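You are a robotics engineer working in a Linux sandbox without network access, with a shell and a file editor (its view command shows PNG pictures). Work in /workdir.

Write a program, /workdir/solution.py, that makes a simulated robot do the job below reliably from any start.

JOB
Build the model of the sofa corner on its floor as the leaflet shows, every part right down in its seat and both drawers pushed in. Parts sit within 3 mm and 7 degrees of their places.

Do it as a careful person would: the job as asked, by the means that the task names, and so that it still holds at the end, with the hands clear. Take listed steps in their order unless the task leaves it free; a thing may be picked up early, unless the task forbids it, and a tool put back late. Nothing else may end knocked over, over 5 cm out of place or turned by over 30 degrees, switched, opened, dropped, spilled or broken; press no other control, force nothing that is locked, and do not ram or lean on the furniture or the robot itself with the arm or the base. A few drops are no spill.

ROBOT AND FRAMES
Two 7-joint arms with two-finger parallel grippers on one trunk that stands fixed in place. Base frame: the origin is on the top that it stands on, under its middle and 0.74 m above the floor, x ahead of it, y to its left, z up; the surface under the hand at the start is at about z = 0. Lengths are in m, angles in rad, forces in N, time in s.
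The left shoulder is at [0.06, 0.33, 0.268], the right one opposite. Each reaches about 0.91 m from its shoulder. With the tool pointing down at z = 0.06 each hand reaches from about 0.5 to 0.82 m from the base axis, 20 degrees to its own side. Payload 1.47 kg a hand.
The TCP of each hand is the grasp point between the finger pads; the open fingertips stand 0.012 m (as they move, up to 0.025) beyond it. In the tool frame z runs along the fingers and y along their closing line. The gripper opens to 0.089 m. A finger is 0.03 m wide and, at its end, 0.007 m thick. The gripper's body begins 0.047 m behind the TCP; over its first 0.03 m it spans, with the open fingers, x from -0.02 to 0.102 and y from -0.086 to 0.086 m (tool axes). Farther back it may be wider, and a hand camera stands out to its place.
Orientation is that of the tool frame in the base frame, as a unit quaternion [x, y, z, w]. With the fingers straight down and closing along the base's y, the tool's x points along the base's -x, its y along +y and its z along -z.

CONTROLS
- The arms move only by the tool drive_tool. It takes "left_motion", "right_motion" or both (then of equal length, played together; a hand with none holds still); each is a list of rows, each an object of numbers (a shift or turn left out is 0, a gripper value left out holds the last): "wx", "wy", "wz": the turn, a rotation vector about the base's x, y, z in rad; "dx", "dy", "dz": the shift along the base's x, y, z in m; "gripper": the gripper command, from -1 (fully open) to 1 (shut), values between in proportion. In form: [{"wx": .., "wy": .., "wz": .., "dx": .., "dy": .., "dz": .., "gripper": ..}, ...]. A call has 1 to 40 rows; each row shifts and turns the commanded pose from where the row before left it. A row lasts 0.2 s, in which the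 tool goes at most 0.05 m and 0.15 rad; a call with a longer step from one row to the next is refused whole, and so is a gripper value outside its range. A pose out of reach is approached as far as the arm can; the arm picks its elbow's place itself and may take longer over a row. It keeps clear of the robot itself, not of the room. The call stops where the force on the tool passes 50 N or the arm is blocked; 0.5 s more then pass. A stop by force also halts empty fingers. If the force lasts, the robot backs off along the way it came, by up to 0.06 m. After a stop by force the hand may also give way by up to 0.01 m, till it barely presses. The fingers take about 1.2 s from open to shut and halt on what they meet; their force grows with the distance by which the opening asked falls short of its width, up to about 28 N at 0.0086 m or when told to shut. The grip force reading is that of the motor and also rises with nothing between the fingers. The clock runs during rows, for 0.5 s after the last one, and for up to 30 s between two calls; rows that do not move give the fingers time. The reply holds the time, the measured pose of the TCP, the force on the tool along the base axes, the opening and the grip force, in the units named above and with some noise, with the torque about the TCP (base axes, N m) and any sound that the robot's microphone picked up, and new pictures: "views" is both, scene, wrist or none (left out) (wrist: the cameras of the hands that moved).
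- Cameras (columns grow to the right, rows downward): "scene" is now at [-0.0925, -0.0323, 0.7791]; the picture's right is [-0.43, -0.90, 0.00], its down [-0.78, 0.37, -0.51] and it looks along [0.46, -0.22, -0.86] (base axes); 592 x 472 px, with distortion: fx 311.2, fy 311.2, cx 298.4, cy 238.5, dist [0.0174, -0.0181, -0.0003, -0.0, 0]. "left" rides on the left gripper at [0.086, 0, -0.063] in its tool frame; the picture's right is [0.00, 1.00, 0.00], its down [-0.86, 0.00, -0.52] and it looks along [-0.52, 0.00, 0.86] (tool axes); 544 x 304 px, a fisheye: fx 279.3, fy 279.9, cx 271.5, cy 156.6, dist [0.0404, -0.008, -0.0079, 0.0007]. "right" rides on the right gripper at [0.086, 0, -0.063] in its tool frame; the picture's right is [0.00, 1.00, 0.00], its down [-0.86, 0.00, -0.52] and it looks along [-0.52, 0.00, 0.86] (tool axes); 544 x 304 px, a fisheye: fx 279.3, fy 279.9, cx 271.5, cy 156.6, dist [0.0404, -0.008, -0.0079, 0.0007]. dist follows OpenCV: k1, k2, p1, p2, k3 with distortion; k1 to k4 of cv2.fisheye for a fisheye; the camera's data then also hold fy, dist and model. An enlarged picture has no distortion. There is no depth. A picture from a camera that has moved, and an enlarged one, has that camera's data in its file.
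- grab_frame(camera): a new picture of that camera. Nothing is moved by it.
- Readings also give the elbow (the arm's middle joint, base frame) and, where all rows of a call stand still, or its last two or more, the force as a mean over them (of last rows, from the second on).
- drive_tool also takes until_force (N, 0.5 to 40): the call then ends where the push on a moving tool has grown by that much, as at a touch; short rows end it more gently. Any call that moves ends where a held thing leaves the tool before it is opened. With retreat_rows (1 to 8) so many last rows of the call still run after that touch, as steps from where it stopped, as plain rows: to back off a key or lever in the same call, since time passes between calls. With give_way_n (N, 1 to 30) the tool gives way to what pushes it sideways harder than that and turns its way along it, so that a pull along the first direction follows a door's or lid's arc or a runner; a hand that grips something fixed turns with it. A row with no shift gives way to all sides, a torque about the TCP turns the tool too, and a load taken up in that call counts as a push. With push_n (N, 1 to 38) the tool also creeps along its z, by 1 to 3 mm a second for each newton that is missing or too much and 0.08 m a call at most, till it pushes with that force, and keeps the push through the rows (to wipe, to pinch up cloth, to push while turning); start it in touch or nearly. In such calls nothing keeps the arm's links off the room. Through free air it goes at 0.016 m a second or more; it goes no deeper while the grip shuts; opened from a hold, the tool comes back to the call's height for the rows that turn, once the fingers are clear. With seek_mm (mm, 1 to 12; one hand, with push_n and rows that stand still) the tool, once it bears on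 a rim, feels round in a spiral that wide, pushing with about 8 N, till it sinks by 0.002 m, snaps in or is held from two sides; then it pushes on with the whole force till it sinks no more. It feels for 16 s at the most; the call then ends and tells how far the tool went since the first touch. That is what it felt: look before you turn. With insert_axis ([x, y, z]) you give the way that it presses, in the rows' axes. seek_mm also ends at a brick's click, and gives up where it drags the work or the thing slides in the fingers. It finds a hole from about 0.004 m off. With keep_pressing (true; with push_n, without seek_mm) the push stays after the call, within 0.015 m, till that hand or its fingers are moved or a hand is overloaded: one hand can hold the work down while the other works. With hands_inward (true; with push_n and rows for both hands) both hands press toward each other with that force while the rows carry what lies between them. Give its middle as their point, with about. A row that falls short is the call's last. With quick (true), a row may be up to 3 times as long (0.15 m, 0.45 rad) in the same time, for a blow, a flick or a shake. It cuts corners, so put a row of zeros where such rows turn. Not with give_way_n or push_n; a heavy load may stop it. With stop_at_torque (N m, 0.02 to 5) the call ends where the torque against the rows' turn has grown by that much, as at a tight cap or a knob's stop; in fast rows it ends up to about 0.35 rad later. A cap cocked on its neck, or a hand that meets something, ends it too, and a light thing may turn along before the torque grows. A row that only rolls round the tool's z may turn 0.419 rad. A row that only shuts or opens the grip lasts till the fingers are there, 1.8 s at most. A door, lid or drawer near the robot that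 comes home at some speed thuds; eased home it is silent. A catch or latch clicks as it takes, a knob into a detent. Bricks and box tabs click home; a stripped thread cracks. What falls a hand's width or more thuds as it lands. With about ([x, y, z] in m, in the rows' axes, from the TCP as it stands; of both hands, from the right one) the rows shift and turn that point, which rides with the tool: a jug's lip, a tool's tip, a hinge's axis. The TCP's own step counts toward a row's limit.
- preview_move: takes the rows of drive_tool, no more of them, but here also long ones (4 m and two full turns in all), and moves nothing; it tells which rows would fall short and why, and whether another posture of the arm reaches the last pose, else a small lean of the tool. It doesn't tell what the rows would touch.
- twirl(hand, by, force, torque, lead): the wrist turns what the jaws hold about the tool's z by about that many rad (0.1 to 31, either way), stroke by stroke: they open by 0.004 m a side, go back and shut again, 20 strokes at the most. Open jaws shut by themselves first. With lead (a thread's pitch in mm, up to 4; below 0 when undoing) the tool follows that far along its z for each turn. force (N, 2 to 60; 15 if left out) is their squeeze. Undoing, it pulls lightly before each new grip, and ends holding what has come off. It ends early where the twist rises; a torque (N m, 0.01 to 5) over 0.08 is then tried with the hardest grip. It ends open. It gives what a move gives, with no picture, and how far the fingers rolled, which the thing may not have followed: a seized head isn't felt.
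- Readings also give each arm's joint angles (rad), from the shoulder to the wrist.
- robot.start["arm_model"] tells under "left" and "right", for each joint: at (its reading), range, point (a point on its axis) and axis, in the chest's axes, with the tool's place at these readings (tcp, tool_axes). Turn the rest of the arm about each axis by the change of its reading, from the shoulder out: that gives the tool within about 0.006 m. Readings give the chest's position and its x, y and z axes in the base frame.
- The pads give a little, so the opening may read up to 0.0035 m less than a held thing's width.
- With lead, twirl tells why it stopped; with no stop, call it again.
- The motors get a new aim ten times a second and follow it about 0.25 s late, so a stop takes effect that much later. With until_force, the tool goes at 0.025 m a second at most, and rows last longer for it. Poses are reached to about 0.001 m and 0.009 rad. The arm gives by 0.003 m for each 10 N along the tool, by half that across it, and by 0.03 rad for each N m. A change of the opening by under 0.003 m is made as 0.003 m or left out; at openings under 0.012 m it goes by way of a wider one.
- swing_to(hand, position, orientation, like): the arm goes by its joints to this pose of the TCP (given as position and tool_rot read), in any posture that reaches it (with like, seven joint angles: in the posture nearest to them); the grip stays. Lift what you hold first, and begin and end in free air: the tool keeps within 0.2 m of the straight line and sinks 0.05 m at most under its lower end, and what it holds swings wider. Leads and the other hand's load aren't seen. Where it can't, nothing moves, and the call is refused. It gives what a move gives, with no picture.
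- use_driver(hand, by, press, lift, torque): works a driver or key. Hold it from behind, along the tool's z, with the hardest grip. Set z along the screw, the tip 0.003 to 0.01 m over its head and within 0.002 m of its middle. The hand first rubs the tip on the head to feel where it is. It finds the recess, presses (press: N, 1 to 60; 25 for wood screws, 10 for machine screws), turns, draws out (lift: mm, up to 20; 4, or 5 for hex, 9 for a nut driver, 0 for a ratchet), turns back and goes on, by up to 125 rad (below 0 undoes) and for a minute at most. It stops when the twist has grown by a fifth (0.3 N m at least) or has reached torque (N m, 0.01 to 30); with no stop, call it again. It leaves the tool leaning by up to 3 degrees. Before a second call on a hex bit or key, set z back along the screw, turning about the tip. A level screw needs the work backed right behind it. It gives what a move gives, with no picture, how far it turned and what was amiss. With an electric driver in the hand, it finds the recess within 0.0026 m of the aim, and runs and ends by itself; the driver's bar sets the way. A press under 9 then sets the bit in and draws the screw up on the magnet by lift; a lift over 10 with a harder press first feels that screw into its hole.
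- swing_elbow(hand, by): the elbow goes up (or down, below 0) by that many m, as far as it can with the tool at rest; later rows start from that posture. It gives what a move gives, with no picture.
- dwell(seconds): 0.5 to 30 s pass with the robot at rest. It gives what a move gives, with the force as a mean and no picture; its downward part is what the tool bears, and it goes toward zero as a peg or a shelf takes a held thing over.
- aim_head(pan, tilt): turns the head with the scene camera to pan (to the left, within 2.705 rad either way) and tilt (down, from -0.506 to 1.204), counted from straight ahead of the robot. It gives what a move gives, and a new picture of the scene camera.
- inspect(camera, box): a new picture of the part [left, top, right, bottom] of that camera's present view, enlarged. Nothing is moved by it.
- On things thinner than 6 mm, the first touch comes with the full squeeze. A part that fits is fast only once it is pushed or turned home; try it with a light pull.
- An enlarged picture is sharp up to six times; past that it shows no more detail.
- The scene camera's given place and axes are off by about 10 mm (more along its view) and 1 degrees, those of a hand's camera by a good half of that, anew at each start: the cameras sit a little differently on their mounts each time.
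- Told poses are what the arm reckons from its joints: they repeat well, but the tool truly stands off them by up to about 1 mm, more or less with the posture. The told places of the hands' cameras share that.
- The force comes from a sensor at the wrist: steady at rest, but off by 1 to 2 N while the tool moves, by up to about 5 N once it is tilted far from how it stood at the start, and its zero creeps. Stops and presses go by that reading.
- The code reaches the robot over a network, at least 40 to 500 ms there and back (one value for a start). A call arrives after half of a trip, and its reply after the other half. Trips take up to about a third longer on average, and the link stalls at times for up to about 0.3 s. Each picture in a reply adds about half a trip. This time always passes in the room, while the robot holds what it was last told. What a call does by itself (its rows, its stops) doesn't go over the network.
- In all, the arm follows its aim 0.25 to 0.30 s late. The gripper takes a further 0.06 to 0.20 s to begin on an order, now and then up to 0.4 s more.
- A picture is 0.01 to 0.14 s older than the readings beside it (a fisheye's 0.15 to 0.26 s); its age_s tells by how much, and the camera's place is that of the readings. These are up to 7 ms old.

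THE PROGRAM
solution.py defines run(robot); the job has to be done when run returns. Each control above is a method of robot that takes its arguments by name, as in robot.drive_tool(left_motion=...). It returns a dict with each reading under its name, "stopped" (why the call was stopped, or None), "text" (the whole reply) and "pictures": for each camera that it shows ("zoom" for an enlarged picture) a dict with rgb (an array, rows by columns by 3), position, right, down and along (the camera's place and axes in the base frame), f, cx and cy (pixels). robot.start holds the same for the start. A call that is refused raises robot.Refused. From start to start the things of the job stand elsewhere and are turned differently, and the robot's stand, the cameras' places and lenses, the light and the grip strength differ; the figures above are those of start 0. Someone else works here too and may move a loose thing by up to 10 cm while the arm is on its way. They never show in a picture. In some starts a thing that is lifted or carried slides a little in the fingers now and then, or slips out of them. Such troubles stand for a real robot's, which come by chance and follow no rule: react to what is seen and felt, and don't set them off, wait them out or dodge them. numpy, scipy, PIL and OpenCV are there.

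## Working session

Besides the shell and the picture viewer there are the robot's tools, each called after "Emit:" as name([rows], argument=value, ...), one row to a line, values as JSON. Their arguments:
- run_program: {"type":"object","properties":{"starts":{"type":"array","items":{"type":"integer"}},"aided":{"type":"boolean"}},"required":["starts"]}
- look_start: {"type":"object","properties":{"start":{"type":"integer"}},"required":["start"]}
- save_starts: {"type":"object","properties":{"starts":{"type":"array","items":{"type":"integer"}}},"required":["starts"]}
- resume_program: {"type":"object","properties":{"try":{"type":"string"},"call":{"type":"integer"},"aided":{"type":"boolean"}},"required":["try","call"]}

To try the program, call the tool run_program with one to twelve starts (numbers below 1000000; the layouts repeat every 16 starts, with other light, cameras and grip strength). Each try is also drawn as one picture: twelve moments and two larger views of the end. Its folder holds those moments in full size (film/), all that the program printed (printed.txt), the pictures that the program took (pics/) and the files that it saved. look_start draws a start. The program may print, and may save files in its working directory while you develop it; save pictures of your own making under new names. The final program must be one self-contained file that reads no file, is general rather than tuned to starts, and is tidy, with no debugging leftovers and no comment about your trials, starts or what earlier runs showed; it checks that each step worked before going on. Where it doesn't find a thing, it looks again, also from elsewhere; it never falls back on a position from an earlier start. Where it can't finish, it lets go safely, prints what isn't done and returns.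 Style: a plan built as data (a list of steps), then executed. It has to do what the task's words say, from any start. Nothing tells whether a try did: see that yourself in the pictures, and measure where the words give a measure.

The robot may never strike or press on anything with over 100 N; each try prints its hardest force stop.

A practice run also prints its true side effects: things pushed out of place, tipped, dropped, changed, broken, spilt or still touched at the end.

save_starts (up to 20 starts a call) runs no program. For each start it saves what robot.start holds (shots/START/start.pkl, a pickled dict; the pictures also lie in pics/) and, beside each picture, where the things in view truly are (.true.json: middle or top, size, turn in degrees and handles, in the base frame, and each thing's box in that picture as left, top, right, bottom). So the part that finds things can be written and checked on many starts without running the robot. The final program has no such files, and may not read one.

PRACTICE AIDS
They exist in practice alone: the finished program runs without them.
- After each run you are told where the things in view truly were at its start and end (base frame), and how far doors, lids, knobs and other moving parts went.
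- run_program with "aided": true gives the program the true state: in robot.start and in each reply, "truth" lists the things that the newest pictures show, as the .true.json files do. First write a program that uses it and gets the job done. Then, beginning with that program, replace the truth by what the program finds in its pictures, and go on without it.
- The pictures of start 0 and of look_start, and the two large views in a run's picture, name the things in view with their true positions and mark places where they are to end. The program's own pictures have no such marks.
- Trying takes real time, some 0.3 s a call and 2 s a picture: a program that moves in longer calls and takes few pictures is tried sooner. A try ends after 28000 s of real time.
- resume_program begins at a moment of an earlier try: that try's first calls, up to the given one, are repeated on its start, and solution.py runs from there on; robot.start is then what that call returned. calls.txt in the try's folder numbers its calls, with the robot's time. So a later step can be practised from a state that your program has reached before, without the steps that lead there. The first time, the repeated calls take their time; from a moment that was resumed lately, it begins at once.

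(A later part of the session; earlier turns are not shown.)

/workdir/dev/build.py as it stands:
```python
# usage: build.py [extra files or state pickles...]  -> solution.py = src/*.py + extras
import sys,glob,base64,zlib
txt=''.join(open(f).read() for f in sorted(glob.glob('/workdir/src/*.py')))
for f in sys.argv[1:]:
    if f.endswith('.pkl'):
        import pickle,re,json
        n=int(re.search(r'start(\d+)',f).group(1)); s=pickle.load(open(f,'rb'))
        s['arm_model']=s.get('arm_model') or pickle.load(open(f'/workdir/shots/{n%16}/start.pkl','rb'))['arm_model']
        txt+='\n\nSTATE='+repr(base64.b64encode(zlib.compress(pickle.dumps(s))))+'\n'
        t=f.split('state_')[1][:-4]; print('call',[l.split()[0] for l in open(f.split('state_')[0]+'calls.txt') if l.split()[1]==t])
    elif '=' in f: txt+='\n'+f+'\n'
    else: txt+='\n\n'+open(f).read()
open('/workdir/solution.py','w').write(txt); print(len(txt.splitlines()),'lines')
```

```bash
cd /workdir; for s in 58 68; do echo "--- $s"; awk '/== window/{f=1} f' runs/047_start$s/log.txt | grep -E '^(try|axes|   held|insert|seek|held)' | sed 's/  */ /g' | cut -c1-210 | head -42; done
```

```text
--- 58
held window [ 0. -0.03 0.05 -0.01 -1.1 -0.18] 0.99
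axes [-0. -1. 0.] [-1. 0. 0.]
try [0. 0.] at [-0.19 -0.09 -0.18 0.96] stop True short 0.55 end [-0.7 -0.21 0.24 -0.7 0.28 0.86] F [-0.4 -0.2 1.1] T [-0.03 0.03 -0.01]
 held [-0. -0.07 0.06 -0.08 -5.56 -0.53] [ 0.6 0.16 0.89 4.98 16.35 2.37] 0.99
try [0.7 0. ] at [ 2.04 0.1 2.04 -1.1 ] stop True short 9.65 end [ 2.04 0.69 10.33 2.05 -1.08 8.97] F [-0.2 0.1 1. ] T [-0.03 0.08 -0.01]
 held [-0. -0.11 0.06 -0.13 -3.26 -0.83] [ 0.6 0.15 0.88 4.98 18.15 2.57] 0.99
try [-0.7 0. ] at [-0.99 0.2 -0.99 0.69] stop True short 0.55 end [-1.51 -0.61 -0.04 -1.51 -0.12 1.15] F [0.3 0.1 1.4] T [-0.03 -0.1 0. ]
 held [-0. -0.08 0.07 -0.09 -3.77 0.16] [ 0.6 0.16 0.89 4.98 16.36 2.38] 0.99
try [0. 0.7] at [-0.7 0.79 -0.7 1.28] stop True short 0.95 end [-0.3 0.69 0.64 -0.3 1.18 1.26] F [-0. -0.3 1.4] T [ 0.12 -0.13 0. ]
 held [-0. -0. 0.03 -0. -5.24 0.6 ] [ 0.6 0.16 0.89 4.98 17.44 2.49] 0.99
try [ 0. -0.7] at [ 0.02 -0.3 0.02 0.18] stop True short 0.55 end [-0.19 -0.4 0.53 -0.19 0.09 0.58] F [ 0.3 -0.3 1.3] T [-0. -0.09 -0.01]
 held [-0. -0.05 0.1 -0.06 -8.99 -0.18] [ 0.6 0.16 0.89 4.98 18.32 2.62] 0.99
try [1.4 0. ] at [ 1.82 -1.06 1.83 -0.56] stop True short 10.25 end [ 2.03 -1.76 10.65 2.03 -1.27 9.86] F [ 0.2 -0.1 0.8] T [ 0.02 -0.01 0.01]
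 held [-0. -0.1 0.09 -0.12 -8.54 -0.66] [ 0.6 0.15 0.89 4.98 18.3 2.59] 0.99
try [0. 0.] at [-0.38 1.65 -0.38 0.44] stop True short 0.85 end [-0.29 0.56 0.68 -0.29 -0.09 1.02] F [-0.1 -0.3 1.1] T [0.07 0.04 0.04]
 held [-0. -0.05 0.09 -0.06 -8.9 -2.67] [ 0.6 0.16 0.89 4.98 18.34 2.62] 0.99
try [-1.4 0. ] at [-0.96 0.41 -0.95 1.46] stop True short 0.95 end [-1.17 -0.39 1.21 -1.17 0.67 0.69] F [ 0.5 -0. 1.2] T [-0.01 -0.08 0.01]
 held [-0. -0.05 0.08 -0.06 -8.53 0.33] [ 0.6 0.16 0.89 4.98 16.47 2.4 ] 0.99
try [0. 0.] at [-1.01 0.82 -1.01 -0.39] stop True short 0.85 end [-1.29 0.17 0.68 -1.29 -0.75 1.02] F [-0.4 0. 1.3] T [0.02 0.03 0.01]
 held [-0. -0.08 0.1 -0.09 -9.35 -2.4 ] [ 0.6 0.16 0.89 4.98 18.32 2.62] 0.99
try [0. 1.4] at [0.51 1.4 0.51 2.46] stop True short 0.85 end [0.53 0.88 1.25 0.54 1.37 0.45] F [-0.4 -0.6 1.3] T [ 0.05 0.01 -0.02]
 held [ -0. 0.03 0.08 0.04 -16.19 1.57] [ 0.6 0.16 0.89 4.98 18.43 2.62] 0.99
try [0. 0.] at [ 0.82 0.89 0.83 -0.03] stop True short 0.85 end [ 0.63 0.19 1.39 0.64 -0.73 0.31] F [-0. -0.2 1.3] T [0.02 0.04 0.02]
 held [ -0. -0.05 0.1 -0.05 -15.5 -2.39] [ 0.6 0.16 0.89 4.98 18.4 2.59] 0.99
try [ 0. -1.4] at [-0.74 -1.16 -0.73 -0.38] stop True short 1.25 end [-1.12 -1.22 0.52 -1.12 -0.72 1.99] F [ 0.2 -0.2 -0.5] T [-0.01 -0.03 0.02]
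 held [-0. -0.12 0.08 -0.14 -6.66 0.04] [ 0.6 0.16 0.89 4.98 16.53 2.41] 0.99
try [0. 0.] at [ 0.21 0.5 0.22 -0.7 ] stop True short 9.05 end [-0.18 -0.24 9.17 -0.18 -1.16 8.94] F [0.1 0.3 1.2] T [ 0.03 -0.04 0.04]
 held [-0. -0.13 0.07 -0.15 -7.28 -0.32] [ 0.6 0.16 0.89 4.98 17.47 2.49] 0.99
try [2.2 0. ] at [3.13 0.29 3.14 0.78] stop True short 9.55 end [ 3.66 0.06 10.66 3.67 -0.01 8.45] F [-0. -0.3 0.4] T [-0.02 -0.01 0.01]
 held [-0. -0.08 0.08 -0.09 -3.61 0.38] [ 0.6 0.17 0.9 4.98 18.53 2.79] 0.99
try [0. 0.] at [-1.04 0.48 -1.03 0.4 ] stop True short 0.75 end [-0.93 0.09 -0.11 -0.92 0. 1.64] F [-0. -0.1 1.6] T [-0.02 0.02 0. ]
 held [-0. -0.03 0.09 -0.04 -4.9 0.13] [ 0.6 0.16 0.89 4.98 16.38 2.39] 0.99
try [-2.2 0. ] at [-1.78 1.39 -1.78 1.31] stop True short 1.15 end [-1.7 0.27 0.84 -1.7 0.2 1.46] F [0.3 0.3 1.3] T [ 0.06 -0.06 -0.01]
 held [-0. -0.03 0.08 -0.03 -6.57 0.01] [ 0.6 0.16 0.89 4.98 16.47 2.39] 0.99
try [0. 0.] at [0.35 0.75 0.35 0.68] stop True short 8.05 end [-0.55 -0.32 8.88 -0.54 0.17 7.23] F [-0.6 0. 1.2] T [ 0.03 -0.01 0. ]
 held [ 0. -0.08 0.1 -0.09 -2.06 0.43] [ 0.6 0.16 0.89 4.98 16.42 2.41] 0.99
held window [ 0. -0.07 0.03 -0.05 -0.67 0.35] 0.99
insert True short 8.99 off [ 0.08 0.22 8.99 9.38 -7.12 3.26] [-0.1 1.4 -0.2]
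held window [ 0. -0.06 -0.02 -0.05 0.75 -0.71] 0.99
insert True short 5.99 off [ 0.17 -0.72 5.99 -6.86 0. -0.39] [ 0.8 0.9 -0.7]
seek [ 3.27 -0.02 4.49 0.22 7.1 8.07] None
held window [-0. -0.13 -0. -0.1 0.17 -1.99] 0.80 [-2.63 0.49] 0.84 [ 3.14 60.7 ] 0.96
--- 68
held window [ 0. 0.06 0.05 6.37 -0.43 0.41] 0.99
axes [-0. 1. 0.] [ 1. 0. -0.]
try [0. 0.] at [ 0.26 -0.18 0.26 -0.14] stop True short 0.36 end [ 0.36 -0.28 0.52 0.36 -0.24 0.21] F [-0.3 -0.3 1. ] T [-0.03 0.02 -0.02]
 held [-0. 0.02 0.04 0.33 -5.6 0.14] [ 0.6 0.19 0.9 1.52 14.76 1.76] 0.99
try [0.7 0. ] at [0.46 0.22 0.46 0.26] stop True short 9.26 end [0.17 0.08 9.42 0.16 0.4 9.11] F [-0.4 -0.2 1.9] T [0.05 0.02 0. ]
 held [-0. 0.03 0.02 -0.19 -4.15 0.71] [ 0.6 0.19 0.9 1.52 14.86 1.78] 0.99
try [-0.7 0. ] at [0.28 0.18 0.28 0.78] stop True short 0.56 end [-0.03 -0.33 0.58 -0.03 0.27 0.56] F [ 0.1 -0.4 1.1] T [-0.03 -0.06 -0.01]
 held [ -0. 0.03 0.02 -0.37 -11.91 -0.01] [ 0.6 0.19 0.9 1.52 15.06 1.82] 0.99
try [0. 0.7] at [ 0.8 1.57 0.79 -0.09] stop True short 0.36 end [0.08 0.78 0.23 0.08 0.53 0.49] F [ 0.2 -0.2 0.7] T [ 0.08 0.03 -0.08]
 held [ -0. -0.04 0.37 -0.1 -14.39 3.46] [ 0.6 0.13 0.76 4.98 12.79 2.07] 0.99
try [ 0. -0.7] at [-0.13 0.61 -0.13 -0.49] stop True short 0.56 end [-0.02 0.5 0.44 -0.02 -0.6 0.69] F [-0.5 -0.4 1.1] T [-0.03 0.07 -0.01]
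 held [ -0. -0.08 0.39 -0.15 -13.64 3.02] [ 0.6 0.13 0.75 4.98 12.86 2.06] 0.99
try [1.4 0. ] at [ 1.57 -0.45 1.57 0.14] stop True short 10.26 end [ 1.27 -0.15 10.27 1.27 0.44 10.25] F [-0.6 0.1 1.2] T [ 0.05 -0.02 0.01]
 held [ -0. -0.09 0.44 -0.17 -12.78 2.38] [ 0.6 0.14 0.76 4.98 13.08 2.18] 0.99
try [0. 0.] at [ 0.17 -0.35 0.17 0.24] stop True short 8.76 end [ 0.79 -0.35 8.35 0.79 0.25 9.18] F [-0.6 -0.3 1.4] T [-0.03 0.1 0.01]
 held [-0. -0.08 0.39 -0.15 -9.72 2.09] [ 0.6 0.13 0.74 4.98 12.67 2.02] 0.99
try [-1.4 0. ] at [-1.64 -0.09 -1.64 -0.62] stop True short 0.46 end [-1.14 -0.47 0.76 -1.14 -0.44 0.17] F [ 0.3 -0.5 1. ] T [-0.04 -0.04 -0.01]
 held [ 0. 0.04 -0.06 -1.86 -11.71 -0.65] [ 0.6 0.19 0.9 1.54 14.76 1.86] 0.99
try [0. 0.] at [-0.24 0.21 -0.24 -0.32] stop False short 0.56 end [-1.16 -0.28 1.29 -1.17 -0.24 -0.15] F [-0.5 -1. 3.6] T [ 0.01 -0.11 -0.01]
 held [-0. 0.03 -0.04 -1.41 -7.41 0.49] [ 0.6 0.19 0.9 1.53 14.56 1.78] 0.99
try [0. 1.4] at [-1.14 1.83 -1.14 1.86] stop True short 10.66 end [-0.66 1.53 11.24 -0.66 1.56 10.09] F [0.4 0.4 1.4] T [ 0.04 -0.12 0.01]
 held [-0. 0.05 -0.04 -1.99 -9.95 0.03] [ 0.6 0.19 0.9 1.53 14.87 1.81] 0.99
try [0. 0.] at [-0.1 0.23 -0.1 -0.31] stop True short 7.36 end [-0.11 0.43 7.09 -0.11 -0.11 7.64] F [-0.3 0.1 -0.2] T [ 0.05 0.05 -0.02]
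 held [ 0. -0. 0.09 -0.01 -3.49 1.86] [ 0.6 0.13 0.74 4.98 12.49 2.06] 0.98
try [ 0. -1.4] at [ 0.9 -0.67 0.9 -1.21] stop True short 8.96 end [ 0.29 -0.27 8.69 0.29 -0.81 9.24] F [-0.1 -0.1 0.8] T [ 0. -0.1 0. ]
 held [ 0. -0.02 0.13 -0.03 -2.11 1.8 ] [ 0.6 0.14 0.74 4.98 12.44 2.08] 0.98
try [0. 0.] at [-0.64 -1.32 -0.65 0.41] stop True short 0.76 end [-0.14 -1.28 1.06 -0.15 0.17 0.47] F [-0. 0.2 2. ] T [ 0.03 -0.04 0.05]
 held [ 0. 0.03 -0.01 -0.85 -31.16 -6.71] [ 0.6 0.19 0.9 1.66 14.94 1.91] 0.96
try [2.2 0. ] at [ 1.36 -0.17 1.36 -0.14] stop True short 10.06 end [ 0.55 -0.19 10.64 0.54 -0.15 9.49] F [-0.7 -0.4 0.9] T [-0.05 0.01 0.01]
 held [ 0. 0.04 -0.05 -1.84 -28.93 -5.62] [ 0.6 0.19 0.9 1.6 14.66 1.83] 0.93
try [0. 0.] at [0.99 0.04 0.99 0.07] stop True short 8.96 end [ 0.59 -0.06 8.55 0.59 -0.03 9.38] F [-0.6 -0.3 0.9] T [ 0.02 0. -0.03]
 held [ -0. 0.04 -0.03 -1.45 -13.07 -1.16] [ 0.6 0.19 0.9 1.54 14.84 1.82] 0.99
try [-2.2 0. ] at [-1.51 0.44 -1.51 0.47] stop True short 0.76 end [-0.72 -0.22 0.63 -0.72 -0.47 0.89] F [0.7 0. 2.1] T [-0.05 -0.05 0.01]
 held [-0. 0.04 -0.06 -2.05 -5.91 0.82] [ 0.6 0.19 0.9 1.53 14.81 1.93] 0.99
try [0. 0.] at [ 0.19 -0.16 0.19 -0.13] stop True short 7.66 end [-0.21 -0.06 7.25 -0.21 -0.03 8.08] F [-0.1 0.4 -0.1] T [ 0.06 0. -0.01]
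 held [-0. 0.05 -0.05 -1.96 -3.61 1.34] [ 0.6 0.19 0.9 1.52 14.91 1.81] 0.99
held window [-0. 0.03 -0. 0.03 -0.14 1.91] 0.98
insert False short 0.64 off [ 0.9 0.39 0.64 -5.85 3.77 -1.02] [-1. -1.4 2.9]
```

```bash
cd /workdir; awk '/== window/{f=1} f' runs/047_start64/log.txt | grep -E '^(try|axes|insert|seek|held|TROU|caught|==)' | sed 's/  */ /g' | cut -c1-150 | head -30;  python dev/build.py dev/x7.py dev/x15.py 'FORCE=4.0' 'TRIALS=[(0,0),(-1,0),(1,0),(-2,0),(2,0),(-3,0),(-0.5,0),(0.5,0),(-1.5,0),(1.5,0),(-2.5,0)]'; ls runs/047_start58 | grep -i window | head
```

```text
== window t 200.30 142
held window [-0. 0.03 0.06 -0. -1.26 -0.76] 0.99
axes [-0. -1. 0.] [-1. 0. 0.]
try [0. 0.] at [-0.49 -0.41 -0.49 -1.2 ] stop True short 0.38 end [-0.5 -0.81 0.36 -0.5 -1.61 0.4 ] F [0.5 0.1 1.1] T [-0.05 -0.13 0.02]
try [0.7 0. ] at [ 0.38 -0.14 0.38 0.76] stop True short 0.78 end [-0.3 0.15 0.62 -0.3 0.49 0.94] F [-0.4 -0.5 1.8] T [ 0.06 0.03 -0.01]
try [-0.7 0. ] at [-0.2 -0.25 -0.2 0.65] stop True short 7.08 end [ 0.1 -0.55 7.06 0.1 0.35 7.1 ] F [ 0.6 -0.1 0. ] T [-0. -0.02 -0.01]
try [0. 0.7] at [ 0.3 0.94 0.3 -0.14] stop True short 1.48 end [ 0.11 0.39 1.6 0.11 -0.4 1.36] F [-0.2 -0.7 0.3] T [0.08 0.06 0.07]
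try [ 0. -0.7] at [ 0.21 -0.24 0.22 0.66] stop True short 0.88 end [ 0.02 -0.54 1.43 0.03 0.36 0.34] F [-0.4 0.3 1.4] T [0.04 0.16 0. ]
try [1.4 0. ] at [ 0.46 0.3 0.47 -0.5 ] stop True short 1.58 end [ 0.7 -0.61 1.42 0.7 -0.83 1.74] F [-1.8 0.2 1.6] T [-0.08 -0.04 -0.03]
try [0. 0.] at [ 0.9 0.42 0.9 -0.38] stop True short 1.58 end [ 0.6 -0.18 1.42 0.6 -0.41 1.74] F [-0.4 -0.6 0.8] T [0.1 0.06 0.06]
try [-1.4 0. ] at [-1.6 1.02 -1.6 0.22] stop True short 8.78 end [-1.31 0.83 8.48 -1.31 0.03 9.08] F [ 0.8 -0. 1.1] T [ 0.01 -0.07 0.02]
try [0. 0.] at [ 0.02 -0.55 0.03 0.35] stop True short 0.58 end [ 0.34 -1.06 1.56 0.35 -0.16 -0.38] F [-0.3 0.1 1.2] T [0.02 0.09 0. ]
try [0. 1.4] at [-0.74 3.02 -0.73 2.22] stop True short 11.58 end [-0.84 2.96 10.72 -0.83 1.88 12.45] F [0. 0.2 0. ] T [ 0.02 -0.02 -0.01]
try [0. 0.] at [ 0.41 -0.96 0.41 -0.05] stop True short 9.18 end [-0.1 -1.56 9.3 -0.09 -0.65 9.06] F [-0.4 0.1 1.4] T [-0.01 0.02 0. ]
try [ 0. -1.4] at [ 0.4 -1.96 0.41 -1.05] stop True short 9.48 end [ 0.2 -1.96 9.6 0.21 -1.05 9.36] F [-0.6 0.2 1.2] T [-0.05 0.11 -0.01]
try [0. 0.] at [0.42 1.77 0.42 0.69] stop True short 9.08 end [ 0.03 0.31 9.63 0.03 -0.48 8.53] F [-0.8 -0.4 1.3] T [ 0.08 0.07 -0.02]
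try [2.2 0. ] at [3. 0.17 3. 1.06] stop True short 9.88 end [ 2.8 -0.16 9.86 2.8 0.18 9.9 ] F [-0.2 -0.3 1.3] T [ 0.03 0.08 -0.06]
try [0. 0.] at [0.1 0.47 0.1 1.37] stop True short 9.28 end [-0.6 -0.64 9.26 -0.6 0.26 9.3 ] F [-0.8 -0.1 1.1] T [ 0.05 0.08 -0.03]
try [-2.2 0. ] at [-2.32 0.53 -2.31 -0.54] stop True short 0.68 end [-2.42 -0. 0.1 -2.42 -0.8 1.26] F [0.3 0.1 1.1] T [ 0.01 -0.05 0.04]
try [0. 0.] at [-0.4 1.12 -0.4 1.74] stop True short 8.68 end [-1. -0.33 8.66 -0.99 0.57 8.7 ] F [-0.7 -0.1 1.4] T [ 0.06 -0.05 0. ]
held window [ 0. 0.08 0.03 0.05 -0.65 1.15] 0.99
insert True short 5.57 off [ 0.45 -0.03 5.57 -0.51 -5.79 1.96] [0.2 1.2 0.9]
held window [ 0. -0.03 -0.01 -0.02 0.25 1.91] 0.65 [-1.75 0.47] 0.88 [-0.04 39.24] 0.99
insert True short 5.15 off [ 0.31 -0.66 5.15 -5.21 1.28 -1.36] [0.2 0.4 0.7]
seek [ 1.91 0.84 4.15 -0.97 2.68 -8.43] None
held window [-0. -0.09 0. -0.07 -0.1 -4.24] 0.49 [-2.12 0.29] 0.82 [-0.83 45.37] 0.99
TROUBLE the window has shifted in the fingers
== window t 395.80 214
held window [ 0. 0.09 -0. 0.07 0.16 -0.01] 0.73 [-1.44 0.24] 0.84 [-0.91 39.51] 0.99
held window [ 0. 0.09 -0.02 0.08 0.94 -0.97] 0.87 [ 1.37 -0.05] 0.93 [ -1.52 -48.3 ] 0.93
2765 lines
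s001_look_window.jpg
s001_look_window.pkl
s002_grip_window.jpg
s002_grip_window.pkl
s003_seat_window.jpg
s003_seat_window.pkl
s004_seat_window.jpg
s004_seat_window.pkl
s005_seat_window.jpg
s005_seat_window.pkl
```

Emit:
run_program(starts=[55,56,57,60,62,69])

```text
start 55: the program ran to its end; ended at 416 s after 257 calls; force stops 0; side effects: none; picture: runs/048_start55/film.png
truly, at the start (base frame, m): model sofa leg middle [0.132, 0.116, 0.02], turned -154.0 degrees; model sofa leg middle [0.066, 0.191, 0.02], turned -37.0 degrees; model sofa leg middle [0.361, 0.408, 0.02], turned 96.0 degrees; model sofa leg middle [0.291, 0.448, 0.02], turned -87.0 degrees; model sofa base middle [0.312, 0.247, 0.012], turned -105.0 degrees; model seat pad middle [0.472, 0.45, 0.007], turned -102.0 degrees; model armrest middle [0.23, 0.389, 0.016], turned 135.0 degrees; model seat pad middle [0.464, 0.115, 0.007], turned 88.0 degrees; model armrest middle [0.361, 0.475, 0.016], turned 30.0 degrees; model sofa back middle [0.541, 0.295, 0.025], turned -142.0 degrees; model table trestle middle [0.128, -0.142, 0.025], turned -92.0 degrees; model table trestle middle [0.185, -0.335, 0.025], turned -69.0 degrees; model table top middle [0.307, -0.302, 0.005], turned -83.0 degrees; model lampshade middle [0.254, -0.481, 0.014], turned -132.0 degrees; model sideboard middle [0.394, -0.325, 0.039], turned -100.0 degrees; model drawer middle [0.349, -0.449, 0.01], turned -81.0 degrees
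truly, at the end (base frame, m): model sofa leg middle [0.132, 0.116, 0.02], turned -154.0 degrees; model sofa leg middle [0.066, 0.191, 0.02], turned -37.0 degrees; model sofa leg middle [0.361, 0.408, 0.02], turned 96.0 degrees; model sofa leg middle [0.291, 0.448, 0.02], turned -87.0 degrees; model sofa base middle [0.312, 0.247, 0.012], turned -105.0 degrees; model seat pad middle [0.472, 0.45, 0.007], turned -102.0 degrees; model armrest middle [0.23, 0.389, 0.016], turned 135.0 degrees; model seat pad middle [0.464, 0.115, 0.007], turned 88.0 degrees; model armrest middle [0.361, 0.475, 0.016], turned 30.0 degrees; model sofa back middle [0.541, 0.295, 0.025], turned -142.0 degrees; model table trestle middle [0.128, -0.142, 0.025], turned -92.0 degrees; model table trestle middle [0.185, -0.335, 0.025], turned -69.0 degrees; model table top middle [0.307, -0.302, 0.005], turned -83.0 degrees; model lamp stand middle [0.1, -0.427, 0.056], turned -54.0 degrees; model lampshade middle [0.254, -0.481, 0.014], turned -132.0 degrees; model sideboard middle [0.394, -0.325, 0.039], turned -100.0 degrees
left 5 [0.17 0.23 0.42 0.38 0.48]
right 6 [0.27 0.29 0.24 0.29 0.19 0.16]
323 s
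The model is built.

start 56: the program ran to its end; ended at 836 s after 407 calls; force stops 0; side effects: none; picture: runs/048_start56/film.png
truly, at the start (base frame, m): model sofa leg middle [0.17, 0.207, 0.02], turned 166.0 degrees; model sofa leg middle [0.496, -0.056, 0.02], turned 74.0 degrees; model sofa leg middle [0.165, -0.001, 0.02], turned 58.0 degrees; model sofa leg middle [0.336, -0.034, 0.02], turned 161.0 degrees; model sofa base middle [0.32, 0.089, 0.012], turned 66.0 degrees; model seat pad middle [0.459, 0.136, 0.007], turned 94.0 degrees; model armrest middle [0.159, 0.116, 0.016], turned -22.0 degrees; model seat pad middle [0.477, -0.152, 0.007], turned 1.0 degrees; model armrest middle [0.456, 0.219, 0.016], turned 19.0 degrees; model sofa back middle [0.567, 0.027, 0.025], turned -74.0 degrees; model table trestle middle [0.235, -0.47, 0.025], turned -77.0 degrees; model table trestle middle [0.159, -0.467, 0.025], turned -54.0 degrees; model table top middle [0.38, -0.538, 0.005], turned -90.0 degrees; model lamp stand middle [0.292, -0.567, 0.056], turned -53.0 degrees; model lampshade middle [0.214, -0.618, 0.014], turned 13.0 degrees; model sideboard middle [0.114, -0.592, 0.039], turned -100.0 degrees
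truly, at the end (base frame, m): model sofa leg middle [0.17, 0.207, 0.02], turned 166.0 degrees; model sofa leg middle [0.496, -0.056, 0.02], turned 74.0 degrees; model sofa leg middle [0.165, -0.001, 0.02], turned 58.0 degrees; model sofa leg middle [0.336, -0.034, 0.02], turned 161.0 degrees; model sofa base middle [0.32, 0.089, 0.012], turned 66.0 degrees; model seat pad middle [0.459, 0.136, 0.007], turned 94.0 degrees; model armrest middle [0.159, 0.116, 0.016], turned -22.0 degrees; model seat pad middle [0.477, -0.152, 0.007], turned 1.0 degrees; model armrest middle [0.456, 0.219, 0.016], turned 19.0 degrees; model sofa back middle [0.567, 0.027, 0.025], turned -74.0 degrees; model table trestle middle [0.235, -0.47, 0.025], turned -77.0 degrees; model table trestle middle [0.159, -0.467, 0.025], turned -54.0 degrees; model table top middle [0.38, -0.538, 0.005], turned -90.0 degrees; model lamp stand middle [0.292, -0.567, 0.056], turned -53.0 degrees; model lampshade middle [0.214, -0.618, 0.014], turned 13.0 degrees; model sideboard middle [0.114, -0.592, 0.039], turned -100.0 degrees
left 5 [0.15 0.23 0.15 0.15 0.16]
right 6 [0.58 0.3  0.44 0.34 0.47 0.21]
window: it needs a closer look.
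On the way with the window: the right arm was stopped: stopped in row 5 (right hand): the held thing left the tool; the commanded pose is now the measured one.
window: the window slipped out of the fingers.
455 s
The model is built.

start 57: the program ran to its end; ended at 394 s after 248 calls; force stops 0; side effects: none; picture: runs/048_start57/film.png
truly, at the start (base frame, m): model sofa leg middle [0.036, -0.118, 0.02], turned -170.0 degrees; model sofa leg middle [0.328, 0.267, 0.02], turned 59.0 degrees; model sofa leg middle [0.42, 0.169, 0.02], turned -47.0 degrees; model sofa leg middle [0.562, -0.009, 0.02], turned 165.0 degrees; model sofa base middle [0.308, 0.044, 0.012], turned -94.0 degrees; model seat pad middle [0.391, 0.004, 0.007], turned -101.0 degrees; model armrest middle [0.561, 0.049, 0.016], turned -137.0 degrees; model seat pad middle [0.438, 0.246, 0.007], turned -152.0 degrees; model armrest middle [0.391, 0.09, 0.016], turned 70.0 degrees; model sofa back middle [0.469, 0.037, 0.025], turned -89.0 degrees; model table trestle middle [0.28, -0.456, 0.025], turned -95.0 degrees; model table trestle middle [0.259, -0.531, 0.025], turned -80.0 degrees; model table top middle [0.072, -0.54, 0.005], turned -60.0 degrees; model lamp stand middle [0.245, -0.687, 0.056], turned 173.0 degrees; model lampshade middle [0.213, -0.583, 0.014], turned -74.0 degrees; model sideboard middle [0.39, -0.513, 0.039], turned -90.0 degrees
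truly, at the end (base frame, m): model sofa leg middle [0.036, -0.118, 0.02], turned -170.0 degrees; model sofa leg middle [0.328, 0.267, 0.02], turned 59.0 degrees; model sofa leg middle [0.42, 0.169, 0.02], turned -47.0 degrees; model sofa leg middle [0.562, -0.009, 0.02], turned 165.0 degrees; model sofa base middle [0.308, 0.044, 0.012], turned -94.0 degrees; model seat pad middle [0.391, 0.004, 0.007], turned -101.0 degrees; model armrest middle [0.561, 0.049, 0.016], turned -137.0 degrees; model seat pad middle [0.438, 0.246, 0.007], turned -152.0 degrees; model armrest middle [0.391, 0.09, 0.016], turned 70.0 degrees; model sofa back middle [0.469, 0.037, 0.025], turned -89.0 degrees; model table trestle middle [0.28, -0.456, 0.025], turned -95.0 degrees; model table top middle [0.072, -0.54, 0.005], turned -60.0 degrees; model lamp stand middle [0.245, -0.687, 0.056], turned 173.0 degrees; model sideboard middle [0.39, -0.513, 0.039], turned -90.0 degrees; model drawer middle [0.571, -0.602, 0.01], turned 32.0 degrees; model drawer middle [0.389, -0.677, 0.01], turned -96.0 degrees
left 5 [0.35 0.57 0.23 0.59 0.31]
right 5 [0.17 0.17 0.07 0.19 0.12]
322 s
The model is built.

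start 60: the program ran to its end; ended at 537 s after 379 calls; force stops 0; side effects: none; picture: runs/048_start60/film.png
truly, at the start (base frame, m): model sofa leg middle [0.091, 0.124, 0.02], turned -144.0 degrees; model sofa leg middle [0.249, 0.25, 0.02], turned 66.0 degrees; model sofa leg middle [0.205, 0.425, 0.02], turned 124.0 degrees; model sofa leg middle [0.423, 0.26, 0.02], turned -93.0 degrees; model sofa base middle [0.3, 0.295, 0.012], turned -90.0 degrees; model seat pad middle [0.492, 0.049, 0.007], turned 80.0 degrees; model armrest middle [0.47, 0.519, 0.016], turned 81.0 degrees; model seat pad middle [0.435, 0.411, 0.007], turned 84.0 degrees; model armrest middle [0.37, 0.291, 0.016], turned 144.0 degrees; model sofa back middle [0.564, 0.327, 0.025], turned -87.0 degrees; model table trestle middle [0.339, -0.204, 0.025], turned -87.0 degrees; model table trestle middle [0.227, -0.272, 0.025], turned -67.0 degrees; model table top middle [0.554, -0.483, 0.005], turned 85.0 degrees; model lamp stand middle [0.157, -0.271, 0.056], turned 123.0 degrees; model lampshade middle [0.387, -0.545, 0.014], turned 26.0 degrees; model sideboard middle [0.126, -0.119, 0.039], turned -135.0 degrees
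truly, at the end (base frame, m): model sofa leg middle [0.091, 0.124, 0.02], turned -144.0 degrees; model sofa leg middle [0.249, 0.25, 0.02], turned 66.0 degrees; model sofa leg middle [0.205, 0.425, 0.02], turned 124.0 degrees; model sofa leg middle [0.423, 0.26, 0.02], turned -93.0 degrees; model sofa base middle [0.3, 0.295, 0.012], turned -90.0 degrees; model seat pad middle [0.492, 0.049, 0.007], turned 80.0 degrees; model armrest middle [0.47, 0.519, 0.016], turned 81.0 degrees; model seat pad middle [0.435, 0.411, 0.007], turned 84.0 degrees; model armrest middle [0.37, 0.291, 0.016], turned 144.0 degrees; model sofa back middle [0.564, 0.327, 0.025], turned -87.0 degrees; model table trestle middle [0.339, -0.204, 0.025], turned -87.0 degrees; model table trestle middle [0.227, -0.272, 0.025], turned -67.0 degrees; model table top middle [0.554, -0.483, 0.005], turned 85.0 degrees; model lamp stand middle [0.157, -0.271, 0.056], turned 123.0 degrees; model lampshade middle [0.387, -0.545, 0.014], turned 26.0 degrees; model sideboard middle [0.126, -0.119, 0.039], turned -135.0 degrees
left 5 [0.4  0.12 0.32 0.35 0.29]
right 5 [0.22 0.14 0.14 0.11 0.15]
404 s
The model is built.

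start 62: the program ran to its end; ended at 357 s after 235 calls; force stops 0; side effects: none; picture: runs/048_start62/film.png
truly, at the start (base frame, m): model sofa leg middle [0.478, -0.164, 0.02], turned -134.0 degrees; model sofa leg middle [0.24, 0.171, 0.02], turned -30.0 degrees; model sofa leg middle [0.016, -0.125, 0.02], turned -117.0 degrees; model sofa leg middle [0.117, 0.175, 0.02], turned -114.0 degrees; model sofa base middle [0.319, 0.091, 0.012], turned 95.0 degrees; model seat pad middle [0.164, 0.239, 0.007], turned -59.0 degrees; model armrest middle [0.386, 0.189, 0.016], turned 178.0 degrees; model seat pad middle [0.108, 0.075, 0.007], turned 175.0 degrees; model armrest middle [0.481, -0.099, 0.016], turned -157.0 degrees; model sofa back middle [0.464, 0.111, 0.025], turned 5.0 degrees; model table trestle middle [0.151, -0.412, 0.025], turned -103.0 degrees; model table trestle middle [0.311, -0.543, 0.025], turned -91.0 degrees; model table top middle [0.121, -0.626, 0.005], turned -47.0 degrees; model lamp stand middle [0.38, -0.482, 0.056], turned -46.0 degrees; model lampshade middle [0.289, -0.783, 0.014], turned -41.0 degrees; model sideboard middle [0.335, -0.593, 0.039], turned -6.0 degrees
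truly, at the end (base frame, m): model sofa leg middle [0.478, -0.164, 0.02], turned -134.0 degrees; model sofa leg middle [0.24, 0.171, 0.02], turned -30.0 degrees; model sofa leg middle [0.016, -0.125, 0.02], turned -117.0 degrees; model sofa leg middle [0.117, 0.175, 0.02], turned -114.0 degrees; model sofa base middle [0.319, 0.091, 0.012], turned 95.0 degrees; model seat pad middle [0.164, 0.239, 0.007], turned -59.0 degrees; model armrest middle [0.386, 0.189, 0.016], turned 178.0 degrees; model seat pad middle [0.108, 0.075, 0.007], turned 175.0 degrees; model armrest middle [0.481, -0.099, 0.016], turned -157.0 degrees; model sofa back middle [0.464, 0.111, 0.025], turned 5.0 degrees; model table trestle middle [0.151, -0.412, 0.025], turned -103.0 degrees; model table trestle middle [0.311, -0.543, 0.025], turned -91.0 degrees; model table top middle [0.121, -0.626, 0.005], turned -47.0 degrees; model lamp stand middle [0.38, -0.482, 0.056], turned -46.0 degrees; model lampshade middle [0.289, -0.783, 0.014], turned -41.0 degrees; model sideboard middle [0.335, -0.593, 0.039], turned -6.0 degrees
left 5 [0.34 0.49 0.2  0.29 0.65]
right 4 [0.33 0.52 0.15 0.29]
292 s
The model is built.

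start 69: the program ran to its end; ended at 410 s after 246 calls; force stops 0; side effects: none; picture: runs/048_start69/film.png
truly, at the start (base frame, m): model sofa leg middle [0.227, 0.218, 0.02], turned -65.0 degrees; model sofa leg middle [0.112, -0.18, 0.02], turned 147.0 degrees; model sofa leg middle [0.046, -0.182, 0.02], turned -52.0 degrees; model sofa leg middle [0.082, 0.027, 0.02], turned 98.0 degrees; model sofa base middle [0.413, 0.233, 0.012], turned 156.0 degrees; model seat pad middle [0.425, -0.188, 0.007], turned 154.0 degrees; model armrest middle [0.122, 0.11, 0.016], turned 60.0 degrees; model seat pad middle [0.248, 0.021, 0.007], turned -133.0 degrees; model armrest middle [0.299, -0.061, 0.016], turned -56.0 degrees; model sofa back middle [0.376, 0.062, 0.025], turned -104.0 degrees; model table trestle middle [0.177, -0.526, 0.025], turned -68.0 degrees; model table trestle middle [0.177, -0.609, 0.025], turned -79.0 degrees; model table top middle [0.032, -0.531, 0.005], turned -64.0 degrees; model lamp stand middle [0.146, -0.687, 0.056], turned 134.0 degrees; model lampshade middle [0.421, -0.486, 0.014], turned -96.0 degrees; model sideboard middle [0.27, -0.552, 0.039], turned -176.0 degrees
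truly, at the end (base frame, m): model sofa leg middle [0.227, 0.218, 0.02], turned -65.0 degrees; model sofa leg middle [0.112, -0.18, 0.02], turned 147.0 degrees; model sofa leg middle [0.046, -0.182, 0.02], turned -52.0 degrees; model sofa leg middle [0.082, 0.027, 0.02], turned 98.0 degrees; model sofa base middle [0.413, 0.233, 0.012], turned 156.0 degrees; model seat pad middle [0.425, -0.188, 0.007], turned 154.0 degrees; model armrest middle [0.122, 0.11, 0.016], turned 60.0 degrees; model seat pad middle [0.248, 0.021, 0.007], turned -133.0 degrees; model armrest middle [0.299, -0.061, 0.016], turned -56.0 degrees; model sofa back middle [0.376, 0.062, 0.025], turned -104.0 degrees; model table trestle middle [0.177, -0.526, 0.025], turned -68.0 degrees; model table trestle middle [0.177, -0.609, 0.025], turned -79.0 degrees; model table top middle [0.032, -0.531, 0.005], turned -64.0 degrees; model lamp stand middle [0.146, -0.687, 0.056], turned 134.0 degrees; model lampshade middle [0.421, -0.486, 0.014], turned -96.0 degrees; model sideboard middle [0.27, -0.552, 0.039], turned -176.0 degrees
left 5 [0.31 0.77 0.5  0.26 0.3 ]
right 4 [0.39 0.22 0.23 0.31]
325 s
The model is built.
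```

```bash
cd /workdir; cat > dev/w1.py <<'EOF'
import re,sys,glob,numpy as np
for f in sorted(glob.glob(f'runs/{sys.argv[1]}_start*/log.txt')):
    out=[]; n=0
    for l in open(f):
        if l.startswith('axes'):
            n+=1
            if n>1: break
            ax=l.strip()
        if l.startswith('try'):
            g=[np.array(x.split(),float) for x in re.findall(r'\[([^\]]*)\]',l)]; short=float(re.search(r'short (\S+)',l).group(1))
            out.append((g[1][0],g[2][0],short,max(abs(g[1][1]),abs(g[1][3])),g[4][1]))
    print(f.split('/')[1],ax,' '.join(f'{a:+.1f}/{b:+.1f}:{s:.0f}' for a,b,s,c,t in sorted(out)))
EOF
python dev/w1.py 048; python dev/w1.py 047; awk '/== window/{f=1} f' runs/048_start56/log.txt | grep -vE '^(try|   held|axes|floor)' | sed 's/  */ /g' | cut -c1-150 | head -60
```

```text
048_start55 axes [ 0.  1. -0.] [ 1. -0.  0.] -3.7/-3.6:5 -3.2/-2.9:5 -1.6/-1.6:7 -1.3/-1.2:5 -1.0/-1.6:8 -0.3/-0.1:6 +0.2/-0.3:9 +0.5/-0.0:5 +0.8/+1.8:8 +1.3/+1.7:5 +1.9/+1.6:6
048_start56 axes [-0. -1.  0.] [-1.  0.  0.] -2.9/-4.0:8 -2.8/-3.0:7 -2.2/-2.1:9 -1.2/-1.7:8 -0.2/-0.5:7 -0.1/-0.7:1 +0.1/+0.1:0 +0.7/+0.9:0 +1.4/+1.5:1 +1.4/+1.7:7 +1.6/+1.8:12
048_start57 axes [-0. -1.  0.] [-1.  0.  0.] -3.2/-3.6:8 -2.5/-2.9:5 -1.3/-1.1:9 -1.2/-0.3:9 -0.8/+0.0:0 -0.7/-1.4:5 -0.3/-0.9:7 +0.9/+0.2:0 +1.1/+0.1:5 +1.5/+1.6:5 +1.6/+1.6:9
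048_start60 axes [ 0.  1. -0.] [ 1. -0.  0.] -4.0/-4.3:7 -2.9/-2.5:5 -1.5/-0.6:-0 -1.5/+0.1:9 -1.4/-1.3:5 -0.4/+0.3:7 -0.0/+0.2:-0 +0.7/+0.4:8 +1.0/+1.7:1 +1.2/+1.2:6 +1.4/+1.9:5
048_start62 axes [ 0. -1.  0.] [-1. -0.  0.] -3.4/-2.2:10 -3.1/-2.5:10 -0.9/-0.9:1 -0.7/-1.4:8 -0.5/-0.8:1 +0.2/-0.2:1 +0.3/-0.2:9 +0.5/-0.1:9 +0.5/+0.0:9 +1.2/+1.0:10 +2.0/+1.9:11
048_start69 axes [-0. -1.  0.] [-1.  0.  0.] -3.2/-2.7:11 -2.8/-3.8:10 -2.0/-1.2:9 -1.3/-1.1:9 -1.2/-0.8:1 -0.7/-0.4:1 +0.2/+0.1:1 +0.2/+0.3:1 +0.4/+0.1:1 +1.7/+1.2:10 +2.3/+2.4:10
047_start58 axes [-0. -1.  0.] [-1.  0.  0.] -1.8/-1.7:1 -1.0/-0.9:1 -1.0/-1.3:1 -1.0/-1.5:1 -1.0/-1.2:1 -0.7/-1.1:1 -0.7/-0.3:1 -0.4/-0.3:1 -0.2/-0.7:1 +0.0/-0.2:1 +0.2/-0.2:9 +0.3/-0.6:8 +0.5/+0.5:1 +0.8/+0.6:1 +1.8/+2.0:10 +2.0/+2.0:10 +3.1/+3.7:10
047_start64 axes [-0. -1.  0.] [-1.  0.  0.] -2.3/-2.4:1 -1.6/-1.3:9 -0.7/-0.8:12 -0.5/-0.5:0 -0.4/-1.0:9 -0.2/+0.1:7 +0.0/+0.3:1 +0.1/-0.6:9 +0.2/+0.0:1 +0.3/+0.1:1 +0.4/-0.3:1 +0.4/+0.2:9 +0.4/-0.1:9 +0.4/+0.0:9 +0.5/+0.7:2 +0.9/+0.6:2 +3.0/+2.8:10
047_start68 axes [-0.  1.  0.] [ 1.  0. -0.] -1.6/-1.1:0 -1.5/-0.7:1 -1.1/-0.7:11 -0.6/-0.1:1 -0.2/-1.2:1 -0.1/-0.0:1 -0.1/-0.1:7 +0.2/+0.8:9 +0.2/-0.2:8 +0.3/+0.4:0 +0.3/-0.0:1 +0.5/+0.2:9 +0.8/+0.1:0 +0.9/+0.3:9 +1.0/+0.6:9 +1.4/+0.6:10 +1.6/+1.3:10
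== window t 253.10 255
seat R window from [ 453. -564. 76.] w12 t-0/-0 m9/9 h[0, 0, 121] so22 to [ 406.02 -219.49 20. ] [0. 0. 1.]
look window [0.61 0.78 0. ] 0.07 0.95 1.00
grip 12.00 12.00 [ 0. 0.12 0.03 0.05 -0.25 -1.97] 0.00 0.99 0.48
held window [-0. 0.04 0.06 0.04 -1.33 0.75] 0.99
held window [ 0. -0.09 5.4 -0.12 0.15 1.3 ] 0.70 [5.4 0.15] 0.97
insert False short 0.56 off [ 0.09 -0.24 0.56 3.44 -1.27 -6.68] [ 0.5 -2.5 4. ]
after [-0.23 0.11 0.2 -1.57 -2.13 -2.75] 0.95 1.00
review window 0.30/0.43 0.93/0.61 0.48/0.63 0.40/0.49 0.99/0.25 1.00/0.41 [-0.47 2.79 4.19]
== window t 491.40 331
faint table top [ 380. -538. 4.] [0.25]
faint leg [336. -34. 20.] [0.]
neighbour pad 0.76 1.00
at seat window [-1.5 1.03 1.36 13.43 10.51 1.91] 0.45 0.73
caught [-0.07 -1.01 4.61 53.62 2.25 -6.43] 0.78
found window [ 405.6 -217.92 105.02] [0.01 0.03 1. ] 90.05 ([0.72, 0.24, 0.29], 0.72)
found leg [ 55.15 -54.43 6.16] [-0. 0.99 0.11] 105.51 ([0.22], 0.65)
== window t 532.20 354
seat R window from [ 406. -224. 94.] w12 t3/-0 m9/9 h[0, 0, 121] so22 to [ 406.02 -219.49 20. ] [0. 0. 1.]
look window [-0.13 7.67 0. ] 0.07 0.99 1.00
grip 12.00 12.00 [-0.01 0.02 -0.01 0.03 0.01 1.58] 0.06 0.99 0.48
slip 0.00 stopped in row 5 (right hand): the held thing left the tool; the commanded pose is now the measured one [ 406.09 -219.15 113.01]
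TROUBLE the window slipped out of the fingers
== window t 565.20 363
faint table top [ 380. -538. 4.] [0.21]
faint leg [ 55. -54. 6.] [0.18]
neighbour pad 0.77 1.00
at seat window [-1.1 0.74 0.99 6.08 11.31 4.31] 0.45 0.73
caught [-2.22 3.33 5.06 50.09 19.82 0.79] 0.77
found window [ 406.07 -218.88 105.57] [0.01 0.03 1. ] 90.42 ([0.23, 0.68, 0.3], 0.71)
== window t 603.70 383
seat R window from [ 405. -220. 94.] w12 t3/-0 m9/9 h[0, 0, 121] so22 to [ 406.02 -219.49 20. ] [0. 0. 1.]
look window [0.07 1.93 0. ] -0.06 0.99 1.00
grip 12.00 12.00 [ 0.03 -0.2 0.02 -0.06 -0.13 1.82] 0.08 0.99 0.45
held window [-0. 0.02 0.03 0.02 -0.55 0.54] 1.00
held window [-0. 0.16 0.03 0.13 -0.59 0.96] 1.00
insert False short 0.06 off [ 0.83 -0.24 0.06 -3.06 1.36 1.56] [-0.9 -0.9 3.7]
after [-0.23 0.09 -0.09 -1.19 2.56 1.44] 0.99 1.00
review window 0.91/0.44 0.97/0.60 0.95/0.66 0.85/0.46 0.99/0.16 1.00/0.38 [0.01 0.08 0.29]
```

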